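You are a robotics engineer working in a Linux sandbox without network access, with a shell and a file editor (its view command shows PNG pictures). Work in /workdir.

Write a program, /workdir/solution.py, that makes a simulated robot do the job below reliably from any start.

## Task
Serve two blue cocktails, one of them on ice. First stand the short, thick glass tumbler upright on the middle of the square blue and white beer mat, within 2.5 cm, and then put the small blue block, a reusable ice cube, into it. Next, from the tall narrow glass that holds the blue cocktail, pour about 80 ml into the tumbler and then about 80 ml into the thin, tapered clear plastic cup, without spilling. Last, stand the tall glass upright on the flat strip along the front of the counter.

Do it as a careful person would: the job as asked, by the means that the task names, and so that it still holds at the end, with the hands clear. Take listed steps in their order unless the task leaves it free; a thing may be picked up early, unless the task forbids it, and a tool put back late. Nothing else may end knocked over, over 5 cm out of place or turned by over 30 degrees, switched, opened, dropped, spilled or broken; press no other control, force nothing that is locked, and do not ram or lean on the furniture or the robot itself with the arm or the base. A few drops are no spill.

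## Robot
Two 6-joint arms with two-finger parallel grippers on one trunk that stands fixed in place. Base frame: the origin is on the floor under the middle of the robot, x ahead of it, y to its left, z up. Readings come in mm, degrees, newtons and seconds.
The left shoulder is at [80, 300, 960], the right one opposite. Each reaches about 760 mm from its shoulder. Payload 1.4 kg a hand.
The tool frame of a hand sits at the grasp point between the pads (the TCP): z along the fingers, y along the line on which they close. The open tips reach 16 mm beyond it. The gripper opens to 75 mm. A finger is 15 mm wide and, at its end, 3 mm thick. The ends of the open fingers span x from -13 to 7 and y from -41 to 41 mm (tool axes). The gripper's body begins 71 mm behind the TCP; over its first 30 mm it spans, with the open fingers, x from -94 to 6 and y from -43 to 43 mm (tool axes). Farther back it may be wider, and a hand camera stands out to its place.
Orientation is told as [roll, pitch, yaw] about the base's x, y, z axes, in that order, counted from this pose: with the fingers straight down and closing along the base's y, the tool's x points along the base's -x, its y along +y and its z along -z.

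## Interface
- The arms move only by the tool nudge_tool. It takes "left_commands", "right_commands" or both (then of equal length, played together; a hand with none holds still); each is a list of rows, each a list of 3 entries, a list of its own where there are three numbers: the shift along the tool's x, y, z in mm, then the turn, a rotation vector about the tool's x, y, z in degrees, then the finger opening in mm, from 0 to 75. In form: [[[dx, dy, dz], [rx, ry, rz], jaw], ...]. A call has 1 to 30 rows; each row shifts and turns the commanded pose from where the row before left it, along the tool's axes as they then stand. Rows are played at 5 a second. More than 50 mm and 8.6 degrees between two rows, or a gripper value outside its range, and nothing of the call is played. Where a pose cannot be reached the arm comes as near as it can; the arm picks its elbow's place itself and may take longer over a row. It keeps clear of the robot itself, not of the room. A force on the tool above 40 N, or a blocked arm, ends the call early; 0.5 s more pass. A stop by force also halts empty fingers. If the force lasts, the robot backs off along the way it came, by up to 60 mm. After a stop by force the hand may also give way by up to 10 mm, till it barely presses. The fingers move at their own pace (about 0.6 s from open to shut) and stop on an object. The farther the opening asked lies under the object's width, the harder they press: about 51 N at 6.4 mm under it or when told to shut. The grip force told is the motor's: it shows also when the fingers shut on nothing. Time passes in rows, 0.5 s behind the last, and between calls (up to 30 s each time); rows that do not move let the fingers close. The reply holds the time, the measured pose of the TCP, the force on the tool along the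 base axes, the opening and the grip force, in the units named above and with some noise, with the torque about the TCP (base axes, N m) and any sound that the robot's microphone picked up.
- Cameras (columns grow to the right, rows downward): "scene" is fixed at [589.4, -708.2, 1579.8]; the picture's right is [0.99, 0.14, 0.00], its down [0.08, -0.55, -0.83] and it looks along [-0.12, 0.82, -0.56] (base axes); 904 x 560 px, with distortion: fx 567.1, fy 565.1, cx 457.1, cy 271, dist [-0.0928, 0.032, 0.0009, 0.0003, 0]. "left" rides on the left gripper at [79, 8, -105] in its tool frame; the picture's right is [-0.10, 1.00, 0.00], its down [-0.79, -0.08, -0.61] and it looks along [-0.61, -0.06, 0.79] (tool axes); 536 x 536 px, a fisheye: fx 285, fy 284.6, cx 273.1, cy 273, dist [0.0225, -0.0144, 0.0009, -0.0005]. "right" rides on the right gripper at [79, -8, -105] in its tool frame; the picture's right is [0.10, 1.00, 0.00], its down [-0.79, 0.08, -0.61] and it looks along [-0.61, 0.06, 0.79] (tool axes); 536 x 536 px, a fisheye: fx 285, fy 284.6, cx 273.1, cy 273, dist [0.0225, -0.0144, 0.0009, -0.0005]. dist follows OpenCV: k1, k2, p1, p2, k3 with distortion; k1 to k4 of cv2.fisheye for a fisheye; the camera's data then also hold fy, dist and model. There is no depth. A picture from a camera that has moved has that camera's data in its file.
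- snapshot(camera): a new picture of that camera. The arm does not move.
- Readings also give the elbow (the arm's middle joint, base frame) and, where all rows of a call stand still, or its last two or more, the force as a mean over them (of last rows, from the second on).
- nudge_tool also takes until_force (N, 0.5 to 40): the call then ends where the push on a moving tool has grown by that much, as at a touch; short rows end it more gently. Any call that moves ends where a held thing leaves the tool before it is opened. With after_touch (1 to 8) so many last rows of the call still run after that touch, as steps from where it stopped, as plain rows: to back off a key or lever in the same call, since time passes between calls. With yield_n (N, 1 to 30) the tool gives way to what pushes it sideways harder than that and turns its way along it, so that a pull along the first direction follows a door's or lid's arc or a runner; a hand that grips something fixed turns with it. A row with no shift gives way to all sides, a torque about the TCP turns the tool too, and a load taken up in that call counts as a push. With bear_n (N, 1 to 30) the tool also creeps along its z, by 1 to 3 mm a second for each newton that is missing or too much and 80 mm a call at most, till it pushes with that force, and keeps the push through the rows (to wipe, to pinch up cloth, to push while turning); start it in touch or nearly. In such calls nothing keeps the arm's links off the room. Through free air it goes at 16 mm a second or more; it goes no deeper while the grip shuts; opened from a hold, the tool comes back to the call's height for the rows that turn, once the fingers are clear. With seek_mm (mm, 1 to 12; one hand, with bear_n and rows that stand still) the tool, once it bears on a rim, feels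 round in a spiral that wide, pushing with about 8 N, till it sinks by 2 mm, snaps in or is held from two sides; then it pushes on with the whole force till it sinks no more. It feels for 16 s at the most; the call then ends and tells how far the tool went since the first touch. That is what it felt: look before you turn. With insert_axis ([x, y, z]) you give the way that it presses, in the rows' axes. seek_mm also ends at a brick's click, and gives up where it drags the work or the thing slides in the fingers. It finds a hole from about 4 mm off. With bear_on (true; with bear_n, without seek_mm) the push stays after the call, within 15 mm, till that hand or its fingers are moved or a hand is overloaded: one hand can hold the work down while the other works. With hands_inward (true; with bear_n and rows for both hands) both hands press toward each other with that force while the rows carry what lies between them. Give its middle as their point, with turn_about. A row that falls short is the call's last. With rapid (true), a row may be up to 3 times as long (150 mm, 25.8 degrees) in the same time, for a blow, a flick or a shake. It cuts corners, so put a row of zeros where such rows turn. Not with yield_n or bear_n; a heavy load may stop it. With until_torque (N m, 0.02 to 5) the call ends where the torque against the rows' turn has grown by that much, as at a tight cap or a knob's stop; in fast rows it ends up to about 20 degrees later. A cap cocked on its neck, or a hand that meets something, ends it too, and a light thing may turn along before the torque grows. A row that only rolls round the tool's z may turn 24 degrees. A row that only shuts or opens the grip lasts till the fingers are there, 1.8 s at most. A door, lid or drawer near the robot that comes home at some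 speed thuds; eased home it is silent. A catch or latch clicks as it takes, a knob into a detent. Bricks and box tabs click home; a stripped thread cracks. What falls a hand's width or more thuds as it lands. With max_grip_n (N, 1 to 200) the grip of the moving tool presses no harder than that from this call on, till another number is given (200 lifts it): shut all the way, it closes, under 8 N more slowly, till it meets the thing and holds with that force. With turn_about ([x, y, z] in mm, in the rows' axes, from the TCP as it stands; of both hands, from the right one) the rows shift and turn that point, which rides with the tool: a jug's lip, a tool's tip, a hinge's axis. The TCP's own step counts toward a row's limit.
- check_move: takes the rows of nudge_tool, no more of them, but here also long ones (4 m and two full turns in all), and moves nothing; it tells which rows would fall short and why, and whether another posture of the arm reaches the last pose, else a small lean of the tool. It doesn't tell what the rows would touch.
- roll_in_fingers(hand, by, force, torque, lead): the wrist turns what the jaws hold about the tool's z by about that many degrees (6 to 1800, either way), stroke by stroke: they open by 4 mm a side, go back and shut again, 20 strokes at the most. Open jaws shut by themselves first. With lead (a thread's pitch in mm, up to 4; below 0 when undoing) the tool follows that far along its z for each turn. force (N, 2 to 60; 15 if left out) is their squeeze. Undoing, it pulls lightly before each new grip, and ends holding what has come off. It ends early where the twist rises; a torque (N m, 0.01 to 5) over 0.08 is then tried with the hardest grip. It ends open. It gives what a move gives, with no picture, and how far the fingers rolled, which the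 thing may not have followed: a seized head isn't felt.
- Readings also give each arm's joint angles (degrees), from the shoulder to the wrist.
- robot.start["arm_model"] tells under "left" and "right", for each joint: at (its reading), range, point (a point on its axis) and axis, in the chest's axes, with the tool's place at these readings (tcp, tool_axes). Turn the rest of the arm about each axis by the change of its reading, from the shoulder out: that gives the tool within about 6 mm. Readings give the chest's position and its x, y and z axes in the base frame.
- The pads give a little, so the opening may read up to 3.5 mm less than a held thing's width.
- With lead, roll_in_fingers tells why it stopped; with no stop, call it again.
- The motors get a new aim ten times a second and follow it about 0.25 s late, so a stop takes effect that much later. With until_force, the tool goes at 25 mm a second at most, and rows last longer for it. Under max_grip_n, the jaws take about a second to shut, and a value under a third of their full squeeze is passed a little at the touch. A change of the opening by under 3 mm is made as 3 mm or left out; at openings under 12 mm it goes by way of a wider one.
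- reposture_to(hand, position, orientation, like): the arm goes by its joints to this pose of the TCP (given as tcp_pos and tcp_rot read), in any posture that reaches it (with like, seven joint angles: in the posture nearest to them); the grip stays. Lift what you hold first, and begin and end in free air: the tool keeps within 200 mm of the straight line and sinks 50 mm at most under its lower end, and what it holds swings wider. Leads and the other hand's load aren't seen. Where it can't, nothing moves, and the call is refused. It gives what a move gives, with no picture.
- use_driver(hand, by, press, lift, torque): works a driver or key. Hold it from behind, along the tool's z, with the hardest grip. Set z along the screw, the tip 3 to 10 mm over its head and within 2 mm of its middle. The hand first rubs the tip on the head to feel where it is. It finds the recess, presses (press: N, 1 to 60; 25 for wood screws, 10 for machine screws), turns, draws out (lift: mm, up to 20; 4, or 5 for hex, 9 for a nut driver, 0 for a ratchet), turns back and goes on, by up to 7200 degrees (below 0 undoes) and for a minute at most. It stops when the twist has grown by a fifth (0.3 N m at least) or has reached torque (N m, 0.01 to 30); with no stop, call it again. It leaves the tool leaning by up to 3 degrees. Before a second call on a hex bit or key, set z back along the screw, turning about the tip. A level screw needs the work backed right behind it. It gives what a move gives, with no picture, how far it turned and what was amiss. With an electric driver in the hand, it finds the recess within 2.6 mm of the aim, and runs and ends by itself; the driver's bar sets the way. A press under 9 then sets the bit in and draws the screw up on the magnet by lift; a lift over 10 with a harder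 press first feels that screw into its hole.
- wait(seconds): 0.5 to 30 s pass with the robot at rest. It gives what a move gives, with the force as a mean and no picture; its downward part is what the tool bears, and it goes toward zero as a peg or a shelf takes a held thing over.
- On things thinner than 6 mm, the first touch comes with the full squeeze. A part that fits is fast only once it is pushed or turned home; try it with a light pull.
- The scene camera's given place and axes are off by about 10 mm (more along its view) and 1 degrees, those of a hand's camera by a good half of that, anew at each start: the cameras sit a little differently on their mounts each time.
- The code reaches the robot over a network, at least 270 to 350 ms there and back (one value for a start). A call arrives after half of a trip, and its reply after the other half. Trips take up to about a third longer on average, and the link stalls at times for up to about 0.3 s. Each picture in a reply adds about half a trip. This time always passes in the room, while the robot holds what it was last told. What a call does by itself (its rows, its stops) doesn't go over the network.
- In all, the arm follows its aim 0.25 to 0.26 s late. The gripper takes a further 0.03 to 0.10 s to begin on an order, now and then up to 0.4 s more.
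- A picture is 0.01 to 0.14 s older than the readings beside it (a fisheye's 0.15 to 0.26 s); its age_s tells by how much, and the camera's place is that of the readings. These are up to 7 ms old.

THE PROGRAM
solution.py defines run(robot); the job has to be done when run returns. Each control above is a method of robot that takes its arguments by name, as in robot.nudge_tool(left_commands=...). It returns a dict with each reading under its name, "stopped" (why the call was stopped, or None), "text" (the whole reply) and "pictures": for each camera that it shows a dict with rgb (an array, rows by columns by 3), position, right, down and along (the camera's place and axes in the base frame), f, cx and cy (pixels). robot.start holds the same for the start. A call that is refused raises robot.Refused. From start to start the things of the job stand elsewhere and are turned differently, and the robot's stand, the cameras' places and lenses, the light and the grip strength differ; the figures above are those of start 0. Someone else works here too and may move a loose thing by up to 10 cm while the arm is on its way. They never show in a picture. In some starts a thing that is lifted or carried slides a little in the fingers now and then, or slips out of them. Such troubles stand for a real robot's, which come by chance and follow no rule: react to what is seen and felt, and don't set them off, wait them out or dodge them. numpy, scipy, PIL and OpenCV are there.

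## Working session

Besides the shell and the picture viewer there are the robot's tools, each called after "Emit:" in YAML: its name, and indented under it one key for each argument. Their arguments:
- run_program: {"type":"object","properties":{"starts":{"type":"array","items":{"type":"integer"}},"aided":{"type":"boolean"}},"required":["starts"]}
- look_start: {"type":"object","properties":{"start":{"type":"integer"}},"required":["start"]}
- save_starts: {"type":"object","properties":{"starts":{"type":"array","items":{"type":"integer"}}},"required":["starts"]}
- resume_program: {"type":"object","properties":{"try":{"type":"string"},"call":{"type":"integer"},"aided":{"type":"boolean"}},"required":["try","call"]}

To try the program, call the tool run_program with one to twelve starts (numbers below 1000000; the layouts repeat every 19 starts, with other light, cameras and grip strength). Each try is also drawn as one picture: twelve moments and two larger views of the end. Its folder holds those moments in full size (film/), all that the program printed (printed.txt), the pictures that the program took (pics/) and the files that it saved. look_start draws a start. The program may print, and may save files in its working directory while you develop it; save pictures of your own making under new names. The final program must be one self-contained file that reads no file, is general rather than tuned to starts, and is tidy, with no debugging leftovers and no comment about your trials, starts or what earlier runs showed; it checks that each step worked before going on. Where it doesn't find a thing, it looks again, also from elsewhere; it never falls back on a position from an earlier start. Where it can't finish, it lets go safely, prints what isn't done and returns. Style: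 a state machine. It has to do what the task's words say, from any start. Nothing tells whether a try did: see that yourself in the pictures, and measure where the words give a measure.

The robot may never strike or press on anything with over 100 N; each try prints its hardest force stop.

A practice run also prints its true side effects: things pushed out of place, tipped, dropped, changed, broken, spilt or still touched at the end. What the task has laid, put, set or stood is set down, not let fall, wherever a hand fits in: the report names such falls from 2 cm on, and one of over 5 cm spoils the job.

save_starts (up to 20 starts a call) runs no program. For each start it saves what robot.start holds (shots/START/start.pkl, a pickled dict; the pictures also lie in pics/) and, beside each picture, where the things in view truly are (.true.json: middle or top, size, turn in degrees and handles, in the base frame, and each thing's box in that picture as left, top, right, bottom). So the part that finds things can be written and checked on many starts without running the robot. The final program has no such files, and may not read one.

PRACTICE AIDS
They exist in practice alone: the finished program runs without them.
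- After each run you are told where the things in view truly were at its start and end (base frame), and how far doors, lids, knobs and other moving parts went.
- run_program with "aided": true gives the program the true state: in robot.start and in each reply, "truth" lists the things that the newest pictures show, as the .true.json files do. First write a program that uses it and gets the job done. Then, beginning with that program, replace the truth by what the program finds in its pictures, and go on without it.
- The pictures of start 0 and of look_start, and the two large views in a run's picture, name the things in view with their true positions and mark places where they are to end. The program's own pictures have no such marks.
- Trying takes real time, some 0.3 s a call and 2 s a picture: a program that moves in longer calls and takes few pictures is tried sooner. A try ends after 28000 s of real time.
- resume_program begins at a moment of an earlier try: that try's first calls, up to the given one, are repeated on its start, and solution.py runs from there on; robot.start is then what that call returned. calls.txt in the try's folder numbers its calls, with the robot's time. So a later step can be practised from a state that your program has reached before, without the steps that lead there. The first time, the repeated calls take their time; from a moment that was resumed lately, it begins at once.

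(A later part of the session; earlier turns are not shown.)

```bash
cd /workdir && ls -la . src dev && cat src/a_head.py src/b_view.py src/c_shapes.py
```

```text
.:
total 72
drwxr-xr-x  9 agent agent  4096 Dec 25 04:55 .
drwxr-xr-x 22 root  root   4096 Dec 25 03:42 ..
drwxr-xr-x  2 agent agent  4096 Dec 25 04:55 __pycache__
drwxr-xr-x  2 agent agent  4096 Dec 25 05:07 dev
drwxr-xr-x  2 agent agent  4096 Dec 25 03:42 pics
drwxr-xr-x  8 agent agent  4096 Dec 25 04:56 runs
drwxr-xr-x 59 agent agent  4096 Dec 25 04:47 shots
-rw-r--r--  1 agent agent 30589 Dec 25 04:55 solution.py
drwxr-xr-x  2 agent agent  4096 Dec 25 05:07 src
drwxr-xr-x  3 agent agent  4096 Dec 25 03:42 start0
-rw-r--r--  1 agent agent   543 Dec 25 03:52 summ.py

dev:
total 72
drwxr-xr-x 2 agent agent 4096 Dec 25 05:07 .
drwxr-xr-x 9 agent agent 4096 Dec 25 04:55 ..
-rw-r--r-- 1 agent agent 2077 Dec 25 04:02 base0.py
-rw-r--r-- 1 agent agent 1884 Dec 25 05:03 bundle.py
-rw-r--r-- 1 agent agent 4077 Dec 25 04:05 cam.py
-rw-r--r-- 1 agent agent 1074 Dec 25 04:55 devlog.py
-rw-r--r-- 1 agent agent  948 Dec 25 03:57 e1.py
-rw-r--r-- 1 agent agent 1473 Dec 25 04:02 e2.py
-rw-r--r-- 1 agent agent 1806 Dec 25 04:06 e3.py
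-rw-r--r-- 1 agent agent 2449 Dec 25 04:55 e4.py
-rw-r--r-- 1 agent agent 2812 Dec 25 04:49 fingerfit.py
-rw-r--r-- 1 agent agent 1760 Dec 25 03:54 kin.py
-rwxr-xr-x 1 agent agent  111 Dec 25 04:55 mk.sh
-rw-r--r-- 1 agent agent  773 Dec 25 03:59 mont.py
-rw-r--r-- 1 agent agent 1357 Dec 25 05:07 tcup.py
-rw-r--r-- 1 agent agent 2615 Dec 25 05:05 truepose.py
-rw-r--r-- 1 agent agent  710 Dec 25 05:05 tscene.py
-rw-r--r-- 1 agent agent 1548 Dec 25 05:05 util.py

src:
total 56
drwxr-xr-x 2 agent agent  4096 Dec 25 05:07 .
drwxr-xr-x 9 agent agent  4096 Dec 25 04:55 ..
-rw-r--r-- 1 agent agent  1422 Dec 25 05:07 a_head.py
-rw-r--r-- 1 agent agent  4016 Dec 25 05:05 b_view.py
-rw-r--r-- 1 agent agent 12397 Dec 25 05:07 c_shapes.py
-rw-r--r-- 1 agent agent  2484 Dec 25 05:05 d_fingers.py
-rw-r--r-- 1 agent agent  4271 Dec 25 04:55 e_arm.py
-rw-r--r-- 1 agent agent  5829 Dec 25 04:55 f_hand.py
-rw-r--r-- 1 agent agent  3889 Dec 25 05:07 g_map.py
"""Serve two blue cocktails, one of them on ice. Lengths are in mm, angles in degrees."""
import itertools
from typing import NamedTuple

import cv2
import numpy as np
from scipy.linalg import block_diag
from scipy.spatial.transform import Rotation

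UP = np.array([0.0, 0.0, 1.0])
FINGERS_DOWN = np.diag([-1.0, 1.0, -1.0])
COUNTER = 900.0


def turn(vector):
    """Rotation matrix for a rotation vector in degrees."""
    return cv2.Rodrigues(np.radians(np.asarray(vector, float)))[0]


def turn_vector(matrix):
    return Rotation.from_matrix(matrix).as_rotvec(degrees=True)


def heading(azimuth):
    a = np.radians(azimuth)
    return np.stack([np.cos(a), np.sin(a), np.zeros_like(a)], -1)


def bearing(vector):
    return float(np.degrees(np.arctan2(vector[1], vector[0])))


def flat_distance(a, b):
    return float(np.hypot(a[0] - b[0], a[1] - b[1]))


def at_height(point, z):
    return np.array([point[0], point[1], z], float)


def attitude(azimuth, pitch):
    """Tool axes with the fingers `pitch` off straight down, pointing towards `azimuth`."""
    return turn([0, 0, azimuth]) @ turn([0, -pitch, 0]) @ FINGERS_DOWN


def unit(vectors):
    return vectors / (np.linalg.norm(vectors, axis=-1, keepdims=True) + 1e-12)


def dot(a, b):
    return np.sum(a * b, -1)


def across(vectors):
    """Unit normals of directions in a picture."""
    return unit(np.stack([-vectors[..., 1], vectors[..., 0]], -1))


# ---------------------------------------------------------------- pictures

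def sample(image, pixels):
    """Bilinear values of a one-channel picture at an array of pixel positions."""
    grid = np.ascontiguousarray(pixels, np.float32).reshape(-1, pixels.shape[-2], 2)
    parts = [cv2.remap(image, grid[i:i + 30000], None, cv2.INTER_LINEAR, borderMode=cv2.BORDER_REPLICATE)
             for i in range(0, len(grid), 30000)]
    return np.concatenate(parts).reshape(pixels.shape[:-1])


class View:
    """One picture with its lens, its pose and the channels in which things are sought."""

    def __init__(self, picture):
        self.position = np.array(picture["position"], float)
        u, _, vt = np.linalg.svd(np.array([picture["right"], picture["down"], picture["along"]], float).T)
        self.axes = u @ vt
        self.focal = np.array([picture["f"], picture.get("fy", picture["f"])], float)
        self.middle = np.array([picture["cx"], picture["cy"]], float)
        self.dist = np.array(picture.get("dist", np.zeros(5)), float)
        self.fisheye = picture.get("model") == "fisheye"
        self.tilt_play = 4.0 if self.fisheye else 0.5
        self.rgb = np.asarray(picture["rgb"])[..., :3].astype(np.float32)
        self.size = np.array(self.rgb.shape[1::-1])
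        smooth = cv2.GaussianBlur(self.rgb, (0, 0), 0.6)
        red, green, blue = cv2.split(smooth)
        self.channels = {
            "dark": -np.log(smooth.mean(2) + 12),
            "bright": np.log(smooth.mean(2) + 12),
            "shade": -smooth.mean(2) / (np.percentile(smooth[::8, ::8], 75) + 1),
            "blue": (blue - red) / (blue + red + 25),
            "not red": -(red / (cv2.dilate(cv2.blur(red, (5, 5)), np.ones((15, 15))) + 20)) ** 2,
        }
        self.usable = np.zeros(self.rgb.shape[:2], np.uint8)
        self.usable[3:-3, 3:-3] = 1
        if self.fisheye:
            lit = cv2.blur(self.rgb.max(2), (3, 3)) > 5
            rows, cols = np.indices(lit.shape)
            outer = np.hypot(cols - self.middle[0], rows - self.middle[1]) > 0.5 * self.size[0]
            self.usable[cv2.dilate((outer & ~lit).astype(np.uint8), np.ones((11, 11))) > 0] = 0

    def lens(self, points):
        """Pixels of points given in the camera's axes."""
        x, y, z = np.moveaxis(points, -1, 0)
        k = self.dist.tolist()
        if self.fisheye:
            r = np.hypot(x, y) + 1e-9
            t = np.arctan2(r, z)
            s = t * t
            gain = t * (1 + s * (k[0] + s * (k[1] + s * (k[2] + s * k[3])))) / r
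            a, b = x * gain, y * gain
        else:
            z = np.maximum(z, 1.0)
            x, y = x / z, y / z
            s = np.minimum(x * x + y * y, 2.0)
            gain = 1 + s * (k[0] + s * (k[1] + s * k[4]))
            a = x * gain + 2 * k[2] * x * y + k[3] * (s + 2 * x * x)
            b = y * gain + k[2] * (s + 2 * y * y) + 2 * k[3] * x * y
        return np.stack([a, b], -1) * self.focal.astype(a.dtype) + self.middle.astype(a.dtype)

    def project(self, points):
        return self.lens((points - self.position.astype(points.dtype)) @ self.axes.astype(points.dtype))

    def rays(self, pixels):
        """Unit directions, in the base frame, of the rays through pixels."""
        wanted = (np.asarray(pixels, float) - self.middle) / self.focal
        flat = wanted.copy()
        for _ in range(8):
            r = np.linalg.norm(flat, axis=-1, keepdims=True) + 1e-12
            if self.fisheye:
                ray = np.concatenate([flat / r * np.sin(r), np.cos(r)], -1)
            else:
                ray = np.concatenate([flat, np.ones_like(r)], -1)
            flat = flat + wanted - (self.lens(ray) - self.middle) / self.focal
        return unit(ray) @ self.axes.T

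    def sees(self, pixels):
        index = np.clip(np.rint(pixels).astype(int), 0, self.size - 1)
        return self.usable[index[..., 1], index[..., 0]] > 0

    def pixel_size(self, point):
        return float(np.linalg.norm(point - self.position) / self.focal[0])


# ---------------------------------------------------------------- shapes and their outlines

class Shape:
    """A thing standing on the counter. Its place is (x, y, z of its foot, yaw)."""

    channel = "dark"
    line_width = 0.0      # width of the line that is traced; 0 for a step edge
    contrast = 0.1        # a response of this size counts as clearly seen
    radius = height = foot = 0.0
    yaws, yaw_play = (0.0,), 0.001
    slack = 2.0           # pixels by which a searched place may miss the line

    def outline(self, eye):
        """Points and tangents of the outline, in the thing's own axes, seen from `eye`."""
        raise NotImplementedError

    def flank(self, view, place):
        """Pixels from the middle of the traced line to its clear background."""
        return 0.5 * self.line_width / view.pixel_size(place[:3] + self.height * UP) + 1.6 if self.line_width else 1.0

    def response(self, before, here, after):
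        return here - (before + after) / 2 if self.line_width else before - after

    def clearness(self, before, here, after):
        strength = here - np.maximum(before, after) if self.line_width else before - after
        return np.clip(strength / self.contrast, 0, 1)

    def reaches(self, view, place):
        """How far to look for the outline in each round of a fit, in pixels."""
        return (8, 5, 3, 2, 1.5) if view.fisheye else (3, 2, 1.5)

    def scores(self, view, places):
        return line_scores(view, self, places, self.slack)

    def candidates(self, view, region, heights, count=5):
        """The most promising and mutually distinct places in a region."""
        step = 1.6 * self.slack * view.pixel_size(at_height(region.mean(0), heights[0] + self.height))
        places = grid(*(np.arange(low, high, step) for low, high in region.T), heights, self.yaws)
        places = places[view.sees(view.project(places[:, :3] + self.height * UP))]
        if not len(places):
            return []
        scores, best = self.scores(view, places), []
        for _ in range(count):
            best.append(places[np.argmax(scores)])
            scores[np.linalg.norm(places[:, :3] - best[-1][:3], axis=1) < 9] = -1
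        return best


class Vessel(Shape):
    """A glass or cup, recognised by the dark ring of its rim."""

    def __init__(self, radius, height, ring, line_width, contrast, foot=0.0):
        self.radius, self.height, self.ring, self.foot = radius, height, ring, foot
        self.line_width, self.contrast = line_width, contrast

    def outline(self, eye, count=72):
        angles = np.arange(count) * 360.0 / count
        return self.ring * heading(angles) + (self.height - 0.5) * UP, heading(angles + 90)


class Cup(Vessel):
    """The plastic cup. Its thin rim shows dark or bright, and it may stand in the bright collar of a carrier."""

    slack = 0.8

    def __init__(self):
        super().__init__(radius=41.0, height=75.0, ring=41.0, line_width=1.2, contrast=0.05, foot=-5.0)
        self.collar = Vessel(radius=34.0, height=4.0, ring=33.5, line_width=4.0, contrast=0.05)
        self.collar.channel = "bright"

    def response(self, before, here, after):
        return np.abs(here - (before + after) / 2)

    def clearness(self, before, here, after):
        strength = np.maximum(here - np.maximum(before, after), 0.7 * (np.minimum(before, after) - here))
        return np.clip(strength / self.contrast, 0, 1)

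    def scores(self, view, places):
        return line_scores(view, self, places, self.slack) + 0.5 * line_scores(view, self.collar, places, 1.5)


class Mat(Shape):
    """The beer mat, recognised by its printed blue frame."""

    channel, line_width, contrast = "blue", 5.0, 0.12
    radius, height, frame = 66.0, 2.0, 39.3
    yaws, yaw_play, slack = np.arange(8) * 11.25, 30.0, 3.5

    def outline(self, eye):
        out = heading(np.repeat(np.arange(4) * 90.0, 12))
        along = np.cross(UP, out)
        return self.frame * out + np.tile(np.linspace(-31, 31, 12), 4)[:, None] * along + self.height * UP, along


class Cube(Shape):
    """The ice cube, recognised by its blue silhouette."""

    channel, contrast = "not red", 0.12
    radius, height, half, rounding = 32.0, 45.0, 22.5, 2.3
    yaw_play = 30.0

    def outline(self, eye):
        middle, core = self.half * UP, self.half - self.rounding
        points, tangents = [], []
        for i, j in itertools.combinations(range(3), 2):
            for a, b in itertools.product((-1, 1), repeat=2):
                first, second = a * np.eye(3)[i], b * np.eye(3)[j]
                facing = [(eye - middle) @ n > self.half for n in (first, second)]
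                if facing[0] == facing[1]:
                    continue
                along, edge = np.cross(first, second), middle + core * (first + second)
                out = unit(np.cross(along, edge - eye))
                if out @ (first + second) < 0:
                    along, out = -along, -out
                points.append(edge + self.rounding * out + np.linspace(-18, 18, 12)[:, None] * along)
                tangents.append(np.tile(-along, (12, 1)))
        return np.concatenate(points), np.concatenate(tangents)

    def candidates(self, view, region, heights, count=3):
        """Places under the blue patches that are nearest in size to the cube, each at several yaws."""
        blue = cv2.morphologyEx((view.channels["blue"] > 0.17) * view.usable, cv2.MORPH_OPEN, np.ones((7, 7)))
        _, _, stats, middles = cv2.connectedComponentsWithStats(blue)
        patches = []
        for area, ray in zip(stats[1:, 4], view.rays(middles[1:])):
            middle = view.position + ray * (heights.mean() + self.half - view.position[2]) / ray[2]
            misfit = abs(np.log(area * view.pixel_size(middle) ** 2 / 3000))
            if ray[2] < 0 and misfit < 1.2 and np.all((region[0] < middle[:2]) & (middle[:2] < region[1])):
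                patches.append((misfit, *middle))
        return [np.array([x, y, z - self.half, yaw]) for _, x, y, z in sorted(patches)[:count] for yaw in (0, 30, 60)]

    def reaches(self, view, place):
        return (14, 8, 4, 2, 1.5) if view.fisheye else (5, 3, 2, 1.5)


TUMBLER = Vessel(radius=40.0, height=92.0, ring=38.8, line_width=2.8, contrast=0.15)
GLASS = Vessel(radius=32.0, height=150.0, ring=31.0, line_width=2.0, contrast=0.15)
CUP, MAT, CUBE = Cup(), Mat(), Cube()
SHAPES = {"tumbler": TUMBLER, "glass": GLASS, "cup": CUP, "mat": MAT, "cube": CUBE}


def trace(view, shape, pixels, normals, reach, flank):
    """For each outline point: the offset along its normal to the best line or edge, and how clear that is."""
    side = int(round(2 * flank))
    steps = np.arange(-int(2 * reach) - 2 * side - 1, int(2 * reach) + 2 * side + 2) / 2
    path = pixels[:, None] + steps[None, :, None] * normals[:, None]
    profile = sum(sample(view.channels[shape.channel], path + k * across(normals)[:, None]) for k in (-1, 0, 1)) / 3
    triple, steps = (profile[:, :-2 * side], profile[:, side:-side], profile[:, 2 * side:]), steps[side:-side]
    response, clearness = shape.response(*triple), shape.clearness(*triple)
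    merit = response * (0.3 + clearness) * (1 - 0.3 * (steps / (reach + 1)) ** 2)
    best = np.arange(len(pixels)), side + np.argmax(merit[:, side:-side], 1)
    near = np.abs(steps - steps[best[1], None]) <= side / 2 + 0.5
    mass = near * (np.maximum(response - 0.4 * response[best][:, None], 0) + 1e-9)
    return mass @ steps / mass.sum(1), clearness[best] * view.sees(pixels)


def solve(residuals, start, weights, spread, centre, scale):
    """Robust least squares; each unknown is also drawn to `centre`. Returns the unknowns and their covariance."""
    x = np.array(start, float)
    for _ in range(4):
        r = residuals(x)
        slope = np.stack([(residuals(x + 0.01 * e) - r) / 0.01 for e in np.eye(len(x))], 1)
        w = weights / (1 + (r / scale) ** 2) ** 2 / scale ** 2
        covariance = np.linalg.inv(slope.T @ (slope * w[:, None]) + np.diag(spread ** -2.0))
        x -= covariance @ (slope.T @ (w * r) + (x - centre) * spread ** -2.0)
    return x, covariance


class Sighting(NamedTuple):
    place: np.ndarray        # x, y, z of the foot, yaw
    tilt: np.ndarray         # seeming tilt about x and y
    covariance: np.ndarray   # of x, y, z and the tilt
    score: float             # share of the visible outline that was found


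def fit(view, shape, place, reaches):
    """Fits a shape's outline to a picture. It may seem raised and tilted, as from a camera whose pose is off."""
    x = np.r_[place, 0.0, 0.0]
    centre, spread = x.copy(), np.array([50, 50, 20, shape.yaw_play, view.tilt_play, view.tilt_play], float)
    hub = shape.height * UP

    def frame(x):
        return turn([x[4], x[5], 0]) @ turn([0, 0, x[3]])

    def pixels_for(local, x):
        return view.project((local - hub) @ frame(x).T + hub + x[:3])

    for reach in reaches:
        local, tangents = shape.outline((view.position - x[:3] - hub) @ frame(x) + hub)
        pixels = pixels_for(local, x)
        normals = across(pixels_for(local + 0.1 * tangents, x) - pixels)
        offsets, weights = trace(view, shape, pixels, normals, reach, shape.flank(view, x))
        targets = pixels + offsets[:, None] * normals

        def residuals(x):
            return dot(pixels_for(local, x) - targets, normals)

        x, covariance = solve(residuals, x, weights, spread, centre, 0.5 + 0.3 * reach)
    visible = max(np.sum(view.sees(pixels)), 0.7 * len(pixels))
    score = np.sum(weights * (np.abs(residuals(x)) < 1.0)) / visible
    return Sighting(x[:4], x[4:], np.delete(np.delete(covariance, 3, 0), 3, 1), float(score))


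def line_maps(view, shape, flank, slack, window):
    """How clearly a line runs through each pixel of a window, for twelve directions."""
    (left, top), (right, bottom) = window
    image = view.channels[shape.channel][top:bottom, left:right]
    maps = []

    def shifted(picture, by):
        return cv2.warpAffine(picture, np.float32([[1, 0, by[0]], [0, 1, by[1]]]), picture.shape[::-1],
                              borderMode=cv2.BORDER_REPLICATE)

    for normal in heading(np.arange(12) * 15.0)[:, :2]:
        along = 1.3 * np.array([normal[1], -normal[0]])
        smooth = (image + shifted(image, along) + shifted(image, -along)) / 3
        ridge = shape.clearness(shifted(smooth, -flank * normal), smooth, shifted(smooth, flank * normal))
        maps.append(np.max([shifted(ridge, k * normal) for k in np.linspace(-slack, slack, 2 * int(slack) + 3)], 0))
    return np.stack(maps) * view.usable[top:bottom, left:right]


def line_scores(view, shape, places, slack):
    """How much of a shape that is drawn in lines shows at each of many places."""
    local, tangents = (part[::2].astype(np.float32) for part in shape.outline(None))
    forward, left = (heading(places[:, 3:] + k).astype(np.float32) for k in (0, 90))
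    pixels = view.project(places[:, None, :3].astype(np.float32) + local[:, :1] * forward + local[:, 1:2] * left
                          + local[:, 2:] * UP.astype(np.float32))
    along = np.roll(pixels, -1, 1) - np.roll(pixels, 1, 1)
    direction = np.rint(np.degrees(np.arctan2(along[..., 0], -along[..., 1])) / 15).astype(int) % 12
    index = np.clip(np.rint(pixels).astype(int), 0, view.size - 1)
    window = np.maximum(index.min((0, 1)) - 8, 0), np.minimum(index.max((0, 1)) + 8, view.size)
    maps = line_maps(view, shape, shape.flank(view, np.median(places, 0)), slack, window)
    index -= window[0]
    return maps[direction, index[..., 1], index[..., 0]].mean(1)


def grid(xs, ys, zs, yaws=(0.0,)):
    return np.stack(np.meshgrid(xs, ys, zs, yaws, indexing="ij"), -1).reshape(-1, 4).astype(float)


def find(view, shape, region, lifts, leeway):
    """Sightings of an upright shape within a region ((x, y) to (x, y)), the best first.

    It is sought at the given `lifts` above its true height, and may turn out to seem `leeway` above or below it.
    """
    level = COUNTER + shape.foot
    places = shape.candidates(view, np.array(region, float), level + np.array(lifts, float))
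    sightings = [fit(view, shape, place, shape.reaches(view, place)) for place in places]
    return sorted((s for s in sightings if abs(s.place[2] - level) < leeway and np.hypot(*s.tilt) < 11),
                  key=lambda s: 0.15 * abs(s.place[2] - level) / leeway - s.score)
```

```bash
cd /workdir && cat src/d_fingers.py src/e_arm.py src/f_hand.py src/g_map.py
```

```text
# ---------------------------------------------------------------- the gripper's own shape

# The outline of one finger as its camera sees it: x, y from the pad, z in tool axes.
FINGER_EDGE = np.array([[6, 21.7, -45], [6, 7.4, -10.8], [6, 2.7, 16], [6, 0, 16], [-6.7, 0, 16], [-35.8, 0, -25]])
FINGER = np.array([[x, y, z] for z, wide, thick in ((16, -7, 3), (2, -17, 5.5), (-11, -26, 7.5), (-25, -42, 13),
                                                    (-48, -90, 23), (-71, -94, 25))
                   for x in (6, (6 + wide) / 2, wide) for y in (0, thick)], float)
PALM = np.array([[x, y, z] for x in (8, -44, -94) for y in (-48, 0, 48) for z in (-60, -101)], float)
MIRROR = np.array([1, -1, 1])


class Silhouette(Shape):
    channel, contrast = "shade", 0.25


def both_fingers(points, opening):
    points = points + [0, opening / 2, 0]
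    return np.concatenate([points, points * MIRROR])


def find_mount(view, opening):
    """How a hand's camera is shifted and turned on its mount, from the fingers in a view posed in tool axes.

    Also returns the share of the fingers' outline that was found.
    """
    counts = (10, 6, 2, 4, 10)
    edges = list(zip(FINGER_EDGE, FINGER_EDGE[1:], counts))
    points = both_fingers(np.concatenate([np.linspace(a, b, n + 2)[1:-1] for a, b, n in edges]), opening)
    tangents = np.concatenate([np.tile(unit(b - a), (n, 1)) for a, b, n in edges])
    tangents = np.concatenate([tangents, -tangents * MIRROR])

    def pixels_for(x, points=points):
        return view.lens((points - view.position - x[:3]) @ view.axes @ turn(x[3:]))

    x = np.zeros(6)
    normals = across(pixels_for(x, points + 0.1 * tangents) - pixels_for(x))
    shifts = grid(*[np.arange(-16, 16.1, 2)] * 3)[:, :3]
    pixels, dark = view.lens((points - view.position - shifts[:, None]) @ view.axes), view.channels["dark"]
    steps = sample(dark, pixels - 2.5 * normals) - sample(dark, pixels + 2.5 * normals)
    x[:3] = shifts[np.argmax(np.clip(steps, -0.5, 0.5).mean(1))]
    for reach in (5, 3, 2):
        pixels = pixels_for(x)
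        offsets, weights = trace(view, Silhouette(), pixels, normals, reach, 1.0)
        targets = pixels + offsets[:, None] * normals

        def residuals(x):
            return dot(pixels_for(x) - targets, normals)

        x, _ = solve(residuals, x, weights, np.array([6, 6, 6, 0.4, 0.4, 0.4]), np.zeros(6), 0.5 + 0.3 * reach)
    return x[:3], turn(x[3:]), float(np.mean(weights * (np.abs(residuals(x)) < 1.0)))


# ---------------------------------------------------------------- arms

class Arm:
    """Closed-form kinematics of one arm, for many tool poses at once."""

    STIFFNESS = np.array([80.0, 80.0, 80.0, 40.0, 10.0, 10.0]) * 1000   # N mm per radian, of each joint

    def __init__(self, model, chest, side):
        joints = [i for i, axis in enumerate(model["axis"]) if np.any(axis)]
        points, axes = np.array(model["point"])[joints] + chest, np.array(model["axis"])[joints]
        wrist = points[4] + axes[4] * ((points[5] - points[4]) @ axes[4])
        tcp, tool = np.array(model["tcp"]) + chest, np.array(model["tool_axes"]).T
        self.side = side
        self.base = at_height(points[0], points[1][2])
        self.links = np.linalg.norm(np.diff([self.base, points[1], points[2], points[3], wrist], axis=0), axis=1)
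        self.wrist = (wrist - tcp) @ tool
        self.limits = np.array(model["range"], float)[joints]
        self.zero = np.zeros(6)
        self.zero = np.array(model["at"])[joints] - self.posture(tcp, tool)[0]

    def posture(self, position, axes):
        """Joint angles, points on the joints' axes, those axes, and by how many mm the arm could still stretch."""
        offset, upper, fore, drop = self.links
        wrist = position + axes @ self.wrist
        out = unit((wrist - self.base) * [1, 1, 0])
        left, finger, closing = np.cross(UP, out), axes[..., 2], axes[..., 1]
        down = unit(finger - left * dot(finger, left)[..., None])
        shoulder, bend = self.base + offset * out, wrist - drop * down
        span = np.linalg.norm(bend - shoulder, axis=-1)

        def from_vertical(vector):
            return np.arctan2(dot(vector, out), vector[..., 2]) % (2 * np.pi)

        def corner(a, b, opposite):
            return np.arccos(np.clip((a * a + b * b - opposite * opposite) / (2 * a * b), -1, 1))

        lean, flex = from_vertical(bend - shoulder) - corner(upper, span, fore), np.pi - corner(upper, fore, span)
        elbow = shoulder + upper * (np.sin(lean)[..., None] * out + np.cos(lean)[..., None] * UP)
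        hinge = np.cross(down, left)
        angles = np.degrees(np.stack([
            -self.side * np.arctan2(out[..., 1], out[..., 0]), lean, flex, from_vertical(down) - lean - flex,
            self.side * np.arcsin(np.clip(dot(finger, left), -1, 1)),
            -self.side * np.arctan2(dot(closing, hinge), dot(closing, np.cross(hinge, finger)))], -1))
        points = np.stack([self.base + 0 * wrist, shoulder, elbow, bend, wrist, wrist], -2)
        lines = np.stack([-self.side * UP + 0 * wrist, left, left, left, self.side * hinge, -self.side * finger], -2)
        return angles + self.zero, points, lines, upper + fore - span

    def ease(self, position, axes):
        """How far a pose lies inside the arm's range, in degrees or the like; below 0 it is out of reach."""
        angles, _, _, stretch = self.posture(position, axes)
        return np.minimum(np.minimum(angles - self.limits[:, 0], self.limits[:, 1] - angles).min(-1), stretch - 4)

    def pose(self, angles):
        """Position and axes of the tool at these joint angles."""
        offset, upper, fore, drop = self.links
        swing, lean, flex, bend, fold, roll = np.moveaxis(np.radians(angles - self.zero)[..., None], -2, 0)
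        out = heading(-self.side * np.degrees(swing[..., 0]))
        left = np.cross(UP, out)
        first, second, down = (np.sin(a) * out + np.cos(a) * UP for a in (lean, lean + flex, lean + flex + bend))
        finger, hinge = np.cos(fold) * down + np.sin(self.side * fold) * left, np.cross(down, left)
        closing = np.cos(roll) * np.cross(hinge, finger) - np.sin(self.side * roll) * hinge
        axes = np.stack([np.cross(closing, finger), closing, finger], -1)
        return self.base + offset * out + upper * first + fore * second + drop * down - axes @ self.wrist, axes

    def give(self, position, axes, weight, centre):
        """How far each joint gives way under a weight (N) that hangs at `centre` (tool axes)."""
        _, points, lines, _ = self.posture(position, axes)
        levers = np.cross(lines, (position + axes @ centre)[..., None, :] - points)[..., 2]
        return np.degrees(-np.asarray(weight)[..., None] * levers / self.STIFFNESS)


# ---------------------------------------------------------------- hands

class Setback(Exception):
    """A step did not go as planned."""


def blend(poses, marks, at):
    """Poses in between a list of poses that are reached at the given marks."""
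    positions, axes = (np.array(part) for part in zip(*poses))
    leg = np.clip(np.searchsorted(marks, at) - 1, 0, len(poses) - 2)
    share = ((at - marks[leg]) / (marks[leg + 1] - marks[leg]))[:, None]
    turns = Rotation.from_matrix(np.swapaxes(axes[:-1], 1, 2) @ axes[1:]).as_rotvec()
    return (positions[leg] + share * (positions[leg + 1] - positions[leg]),
            axes[leg] @ Rotation.from_rotvec(share * turns[leg]).as_matrix())


def timing(poses, speed, rate):
    """When each of a list of poses is reached, at `speed` mm and `rate` degrees a unit of time."""
    legs = [max(np.linalg.norm(b[0] - a[0]) / speed, np.linalg.norm(turn_vector(a[1].T @ b[1])) / rate, 1e-6)
            for a, b in zip(poses, poses[1:])]
    return np.r_[0, np.cumsum(legs)]


class Hand:
    """One arm with its gripper and camera. Poses are true ones; the arm's flaws are made up for in here."""

    ROW = 0.2   # seconds

    def __init__(self, robot, name, side):
        self.robot, self.name, self.side, self.reading = robot, name, side, robot.start
        self.arm = Arm(robot.start["arm_model"][name], np.array(robot.start["chest position"]), side)
        self.offsets = np.zeros(6)     # true joint angles less the read ones
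        self.trim = np.zeros(6)        # added to the command against friction
        self.weight, self.centre = 0.0, np.zeros(3)
        self.opening = 75.0
        self.aim = self.command = position, axes = self.read_pose()
        view = View(robot.start["pictures"][name])
        self.stated_mount = self.mount = (view.position - position) @ axes, axes.T @ view.axes

    def read_pose(self):
        rotation = Rotation.from_euler("xyz", self.reading[self.name + "_tcp_rot"], degrees=True)
        return np.array(self.reading[self.name + "_tcp_pos"], float), rotation.as_matrix() @ FINGERS_DOWN

    def true_pose(self, read):
        return self.arm.pose(self.arm.posture(*read)[0] + self.offsets)

    def pose(self):
        return self.true_pose(self.read_pose())

    def width(self):
        return self.reading[self.name + "_grip_width"]

    def commands(self, positions, axes, weights, trims):
        angles = self.arm.posture(positions, axes)[0] - self.arm.give(positions, axes, weights, self.centre)
        return self.arm.pose(angles - self.offsets + trims)

    def play(self, positions, axes, openings, **options):
        rows = []
        for position, frame, opening in zip(positions, axes, openings):
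            last, last_frame = self.command
            rows.append([((position - last) @ last_frame).tolist(), turn_vector(last_frame.T @ frame).tolist(),
                         float(opening)])
            self.command = position, frame
        self.reading = self.robot.nudge_tool(**{self.name + "_commands": rows}, **options)

    def move(self, poses, speed=150.0, rate=30.0, weight=None, opening=None, fresh=False):
        """Goes smoothly through poses while the borne weight and the opening change to the given ones."""
        poses = [self.aim, *poses]
        marks = timing(poses, speed * self.ROW, rate * self.ROW)
        loads = self.weight, self.weight if weight is None else weight
        self.opening = self.opening if opening is None else opening
        length = max(marks[-1], 0.6 * abs(loads[1] - loads[0]), 1.0)
        calls = int(np.ceil(length / 26))
        count = int(np.ceil(length / calls)) + 3
        paces = np.minimum(np.minimum(np.arange(count), np.arange(count)[::-1]) + 1, 4.0)
        trim = self.trim
        for call in range(calls):
            shares = (call + np.cumsum(paces) / paces.sum()) / calls
            positions, axes = blend(poses, marks, shares * marks[-1])
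            weights = np.interp(shares, [0, 1], loads)
            trims = trim * (1 - fresh * shares[:, None])
            self.play(*self.commands(positions, axes, weights, trims), [self.opening] * count)
            self.aim, self.weight, self.trim = (positions[-1], axes[-1]), weights[-1], trims[-1]

    def error(self):
        """Shift and turn from where the tool is to where it should be."""
        position, axes = self.pose()
        return self.aim[0] - position, turn_vector(self.aim[1] @ axes.T)

    def settle(self, shift=2.0, angle=1.5, tries=3):
        """Trims the command till the tool is at its aim."""
        for _ in range(tries):
            off, turned = self.error()
            if np.linalg.norm(off) < shift and np.linalg.norm(turned) < angle:
                break
            self.trim = self.trim + self.arm.posture(*self.aim)[0] - self.arm.posture(*self.pose())[0]
            self.move([self.aim])

    def grip(self, opening):
        self.opening = opening
        self.play([self.command[0]], [self.command[1]], [opening])
        return self.width()

    def look(self):
        """A new view from the hand's camera, with the tool's pose as read at that moment."""
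        view = View(self.robot.snapshot(camera=self.name)["pictures"][self.name])
        axes = view.axes @ self.stated_mount[1].T
        view.read_pose = view.position - axes @ self.stated_mount[0], axes
        self.place_camera(view)
        return view

    def place_camera(self, view):
        position, axes = self.true_pose(view.read_pose)
        view.position, view.axes = position + axes @ self.mount[0], axes @ self.mount[1]

    def calibrate(self):
        view = self.look()
        view.position, view.axes = self.stated_mount
        shift, twist, score = find_mount(view, self.width())
        self.mount = view.position + shift, view.axes @ twist
        return score


# ---------------------------------------------------------------- where things stand

class SceneCamera:
    """The fixed camera. Its offsets are a shift and a turn in its own axes."""

    doubt = np.diag([8.0, 8.0, 16.0, 0.7, 0.7, 0.7]) ** 2
    noise = np.array([2.0, 2.0, 6.0, 30.0])   # beyond a fit's own: across, across and along the ray, and in tilt

    def __init__(self, robot):
        self.robot, self.offsets = robot, np.zeros(6)

    def look(self, picture=None):
        view = View(picture or self.robot.snapshot(camera="scene")["pictures"]["scene"])
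        view.eye, view.stated = self, (view.position, view.axes)
        view.position, view.axes = self.camera(view, self.offsets)
        return view

    def camera(self, view, offsets):
        position, axes = view.stated
        return position + axes @ offsets[:3], axes @ turn(offsets[3:])

    def correct(self, offsets):
        self.offsets = offsets


class Map:
    """A Kalman filter over the things' places and the six offsets of each camera or of the arm that bears it."""

    def __init__(self, eyes):
        self.eyes, self.places = eyes, {}
        self.covariance = block_diag(*(eye.doubt for eye in eyes), np.eye(2 * len(SHAPES)))

    def slot(self, name):
        return 6 * len(self.eyes) + 2 * list(SHAPES).index(name) + np.arange(2)

    def forget(self, name):
        self.places.pop(name, None)

    def put(self, name, place, doubt):
        """Notes a thing's new place, known to about `doubt`."""
        slot = self.slot(name)
        self.covariance[slot] = self.covariance[:, slot] = 0
        self.covariance[slot, slot] = doubt ** 2
        self.places[name] = np.array([place[0], place[1], COUNTER + SHAPES[name].foot, place[3]])

    def absorb(self, view, name, sighting):
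        """Takes a sighting in, corrects the view's pose, and returns the thing's place as that view now shows it."""
        eye, hub = view.eye, SHAPES[name].height * UP
        position, axes = view.position, view.axes
        own = np.r_[6 * self.eyes.index(eye) + np.arange(6), self.slot(name)]
        ray = unit(sighting.place[:3] + hub - position)
        noise = sighting.covariance + block_diag(
            eye.noise[0] ** 2 * np.eye(3) + eye.noise[2] ** 2 * np.outer(ray, ray), eye.noise[3] ** 2 * np.eye(2))

        def seeming(change):
            true_position, true_axes = eye.camera(view, eye.offsets + change[:6])
            skew = axes @ true_axes.T
            top = self.places[name][:3] + np.r_[change[6:], 0] + hub
            return np.r_[position + skew @ (top - true_position) - hub, turn_vector(skew)[:2]]

        for moved in (name not in self.places, True):
            if moved:
                self.put(name, sighting.place, 100.0)
            slope = np.zeros((5, len(self.covariance)))
            expected = seeming(np.zeros(8))
            slope[:, own] = np.stack([(seeming(0.01 * e) - expected) / 0.01 for e in np.eye(8)], 1)
            surprise = np.r_[sighting.place[:3], sighting.tilt] - expected
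            spread = slope @ self.covariance @ slope.T + noise
            if surprise @ np.linalg.solve(spread, surprise) < 18:
                gain = self.covariance @ slope.T @ np.linalg.inv(spread)
                self.apply(gain @ surprise)
                self.covariance -= gain @ spread @ gain.T
                break
        view.position, view.axes = eye.camera(view, eye.offsets)
        skew = view.axes @ axes.T
        foot = view.position + skew @ (sighting.place[:3] + hub - position) - hub
        self.places[name][3] = sighting.place[3] + turn_vector(skew)[2]
        return np.r_[foot, self.places[name][3]]

    def apply(self, change):
        for i, eye in enumerate(self.eyes):
            eye.correct(eye.offsets + change[6 * i:6 * i + 6])
        for name, place in self.places.items():
            place[:2] += change[self.slot(name)]
```

```bash
cd /workdir && cat dev/mk.sh dev/devlog.py dev/util.py dev/truepose.py dev/e4.py dev/mont.py; ls runs 2>/dev/null; ls
```

```text
#!/bin/bash
cd /workdir; cat src/*.py dev/devlog.py dev/$1.py > solution.py; python3 -m py_compile solution.py


import pickle
LOG = []
class Rec:
    def __init__(s, robot):
        s.r = robot; s.start = robot.start; s.Refused = robot.Refused; s.tag = ''; s.extra = {}; s.truth = {}
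        s.add('start', {}, robot.start)
    def add(s, name, kw, r):
        d = {k: (v if k != 'pictures' else {c: {a: b for a, b in pc.items() if a != 'rgb'} for c, pc in v.items()}) for k, v in r.items()}
        d['call'] = name; d['kw'] = kw; d['tag'] = s.tag
        d['hands'] = {n: dict(command=h.command, weight=h.weight, centre=h.centre, offsets=h.offsets, mount=h.mount, stated=h.stated_mount, trim=h.trim) for n, h in HANDS.items()}
        d['arm_model'] = r.get('arm_model')
        for t in r.get('truth', []): s.truth[t['name']] = t
        LOG.append(d); pickle.dump(LOG, open('log.pkl', 'wb'))
    def __getattr__(s, name):
        def f(**kw):
            r = getattr(s.r, name)(**kw); s.add(name, kw, r)
            if r.get('stopped'): print('STOPPED', r['stopped'])
            return r
        return f
HANDS = {}
np.set_printoptions(precision=1, suppress=True, linewidth=200)
import sys,os,json,glob,pickle,time,types
import numpy as np, cv2
np.set_printoptions(precision=2,suppress=True,linewidth=220)
def build(upto='zz'):
    fs=[f for f in sorted(glob.glob('/workdir/src/*.py')) if os.path.basename(f)<=upto]
    return ''.join(open(f).read() for f in fs)
def module(upto='zz'):
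    src=build(upto); open('/tmp/built.py','w').write(src)
    m=types.ModuleType('sol'); exec(compile(src,'/tmp/built.py','exec'),m.__dict__); return m
from cam import load,runpics,save,curves,circ,seg,rpy2R,R2rpy
def shot(s):
    d=pickle.load(open(f'/workdir/shots/{s}/start.pkl','rb'))
    T={t['name']:t for t in json.load(open(f'/workdir/shots/{s}/pics/000_scene.true.json'))['things']}
    return d,T
def shots(): return sorted(int(os.path.basename(p)) for p in glob.glob('/workdir/shots/*'))
def big(v,S=2): return cv2.resize(np.clip(v.rgb,0,255).astype(np.uint8),None,fx=S,fy=S,interpolation=cv2.INTER_CUBIC)
def dots(im,uv,S=2,col=(255,0,0),r=1):
    for p in np.reshape(uv,(-1,2)):
        if np.all(np.abs(p)<5000): cv2.circle(im,tuple(np.round(((p+.5)*S-.5)*16).astype(int)),int(r*16),col,-1,cv2.LINE_AA,4)
    return im
def label(im,t):
    im=np.ascontiguousarray(im); cv2.putText(im,str(t),(3,13),0,0.45,(255,255,0),1,cv2.LINE_AA); return im
def drawn(m,shape,v,place,tilt=(0,0)):
    fr=m.turn([tilt[0],tilt[1],0])@m.turn([0,0,place[3]]); hub=shape.height*m.UP
    loc,tan=shape.outline((v.position-place[:3]-hub)@fr+hub); W=(loc-hub)@fr.T+hub+place[:3]
    px=v.project(W); return W,px,m.across(v.project(W+.1*tan@fr.T)-px)
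from util import *
import copy
NM={'tumbler':'tumbler','glass':'tall glass','cup':'plastic cup','mat':'beer mat','cube':'small block'}
def tplace(t): return np.array([t['centre'][0],t['centre'][1],t['foot_top_z'][0],t['yaw']],float)
def truepose(m,v,tcp,T,names=('tumbler','mat','cube','glass','cup'),maxd=430):
    """rotation (about tcp) and shift of the camera that fits truth"""
    p0,A0=v.position.copy(),v.axes.copy()
    def setx(x): Q=m.turn(x[3:]); v.position=tcp+x[:3]+Q@(p0-tcp); v.axes=Q@A0
    use=[(m.SHAPES[n],tplace(T[NM[n]])) for n in names if NM[n] in T and T[NM[n]].get('tilt',0)==0]
    use=[(s,p) for s,p in use if np.linalg.norm(p[:3]-p0)<maxd and v.sees(v.project(p[:3]+s.height*m.UP))]
    if not use: return None
    D=[drawn(m,s,v,p) for s,p in use]
    best=None
    G=m.grid(*[np.arange(-6,6.1,.75)]*3)[:,:3]
    from scipy.spatial.transform import Rotation as Ro
    Q=Ro.from_rotvec(G,degrees=True).as_matrix(); tot=np.zeros(len(G))
    for (s,p),(pts,px,n) in zip(use,D):
        PX=v.lens(np.einsum('gpi,gij->gpj',pts[None]-tcp-(Q@(p0-tcp))[:,None],Q@A0))
        ch=cv2.GaussianBlur(v.channels[s.channel],(0,0),2.0); k=5
        a,b,c=(m.sample(ch,PX+j*k*n) for j in(-1,0,1))
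        r=(b-np.maximum(a,c))*3 if s.line_width else (a-c)
        tot+=(np.clip(r/s.contrast,0,1)*v.sees(PX)).mean(1)*(0.3 if s is m.CUP else 1)
    x=np.r_[0,0,0,G[np.argmax(tot)]]
    for reach in (9,6,4,2,2):
        setx(x); obs=[]
        for s,p in use:
            pts,px,n=drawn(m,s,v,p)
            off,w=m.trace(v,s,px,n,reach,s.flank(v,p))
            obs.append((pts,px+off[:,None]*n,n,w))
        pts,tg,n,w=(np.concatenate(z) for z in zip(*obs))
        def res(x): setx(x); return m.dot(v.project(pts)-tg,n)
        x=m.solve(res,x,w,np.array([10,10,10,4,4,4.]),np.zeros(6),.5+.3*reach)[0]
    r=res(x)
    return x,float(np.mean(w*(np.abs(r)<1.2))),pts,len(use)
def views(m,run,cams=('left','right')):
    log,P=runpics(run); T={}; out=[]
    st=log[0]; ARM={h:m.Arm(st['arm_model'][h],np.array(st['chest position']),sg) for h,sg in(('left',1),('right',-1))}
    T0={t['name']:t for t in st.get('truth',[])}
    for p in P:
        T0=dict(T0); T0.update(p['truth']); p['T']=T0
        if p['cam'] not in cams: continue
        v=m.View(load(p['file'])); p['v']=v
        if p['cam']!='scene':
            H=log[-1]['hands'][p['cam']]; n,N=H['stated']; R=v.axes@N.T; t=v.position-R@n
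            v.position=t+R@H['mount'][0]; v.axes=R@H['mount'][1]; v.read_pose=t,R; p['arm']=ARM[p['cam']]; p['H']=p['r']['hands'][p['cam']]; p['mount']=H['mount']
        out.append(p)
    return log,out


def run(robot):
    robot = Rec(robot)
    L = HANDS['left'] = Hand(robot, 'left', 1); R = HANDS['right'] = Hand(robot, 'right', -1)
    T = {n: np.array(t['centre']) for n, t in robot.truth.items() if 'centre' in t}
    for h in (L, R):
        rest = np.array([311, h.side * 367, 1040.]), attitude(h.side * 15, 20)
        h.move([(at_height(h.aim[0], 1040), h.aim[1]), rest])
        robot.tag = 'cal'; print(h.name, 'cal', h.calibrate(), h.mount[0])
    rng = np.random.default_rng(1)
    h = R; n = 0
    rest = h.aim
    mat = T['beer mat']
    things = [(T[k], r, z) for k, r, z in (('tall glass', 32, 1050), ('tumbler', 40, 992), ('plastic cup', 41, 970), ('small block', 32, 945))]
    pts = np.r_[both_fingers(FINGER, 75), PALM, [[79, 0, -105], [-44, 0, -166]]]
    def ok(poses):
        marks = timing(poses, 15, 4); P, A = blend(poses, marks, np.linspace(0, marks[-1], int(marks[-1]) + 2))
        if h.arm.ease(P, A).min() < 5: return False
        X = P[:, None] + np.einsum('nij,pj->npi', A, pts)
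        if X[..., 2].min() < 950: return False
        return all(np.hypot(np.maximum(np.hypot(X[..., 0] - c[0], X[..., 1] - c[1]) - r, 0), np.maximum(X[..., 2] - z, 0)).min() > 35 for c, r, z in things)
    plan = [(15, 0), (30, 0), (45, 0), (60, 0), (75, 0), (70, 35), (60, 70), (50, 60), (45, 20), (50, -40), (60, -70), (70, -30), (45, 0), (20, 0)]
    for pitch, roll in plan:
        for k in range(600):
            az = bearing(mat - h.arm.base) + rng.uniform(-30, 30)
            A = attitude(az, pitch) @ turn([0, 0, roll])
            p = at_height(mat, rng.uniform(980, 1130)) + rng.uniform(-110, 110, 3) * [1, 1, 0]
            cam = p + A @ h.mount[0]; ca = A @ h.mount[1]
            d = (mat - cam) @ ca
            if not (np.linalg.norm(d) < 300 and d[2] > 0 and abs(d[0] / d[2]) < .5 and -.75 < d[1] / d[2] < -.3): continue
            for via in (0, 1):
                path = [h.aim] + ([(at_height(h.aim[0], 1110), h.aim[1]), (at_height(p, 1110), A)] if via else []) + [(p, A)]
                if ok(path): break
            else: continue
            break
        else:
            print('no pose', pitch, roll); continue
        h.move(path[1:], fresh=True)
        e0 = h.error(); h.settle(1.0, 0.5, 1); e1 = h.error(); h.settle(1.0, 0.5, 1); e2 = h.error()
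        print(robot.start['time'], h.reading['time'], pitch, roll, p, *e0, '|', *e1, '|', *e2)
        robot.tag = 'p%d r%d' % (pitch, roll); h.look()
import sys
from PIL import Image, ImageDraw
import os
def mont(files,out='/tmp/a.png',cols=3,scale=1.0,rot=True):
    ims=[]
    for f in files:
        im=Image.open(f).convert('RGB')
        if rot and im.size[0]==im.size[1]: im=im.rotate(180)
        if scale!=1: im=im.resize((int(im.size[0]*scale),int(im.size[1]*scale)),Image.LANCZOS)
        ImageDraw.Draw(im).text((4,4),os.path.basename(f),fill=(255,255,0))
        ims.append(im)
    w=max(i.size[0] for i in ims); h=max(i.size[1] for i in ims)
    cols=min(cols,len(ims))
    W=Image.new('RGB',(w*cols,h*((len(ims)+cols-1)//cols)))
    for i,im in enumerate(ims): W.paste(im,((i%cols)*w,(i//cols)*h))
    W.save(out)
if __name__=='__main__':
    mont(sys.argv[3:],cols=int(sys.argv[1]),scale=float(sys.argv[2]))
002_start0
003_start0
004_start0
007_start0
007_start12
007_start14
__pycache__
dev
pics
runs
shots
solution.py
src
start0
summ.py
```

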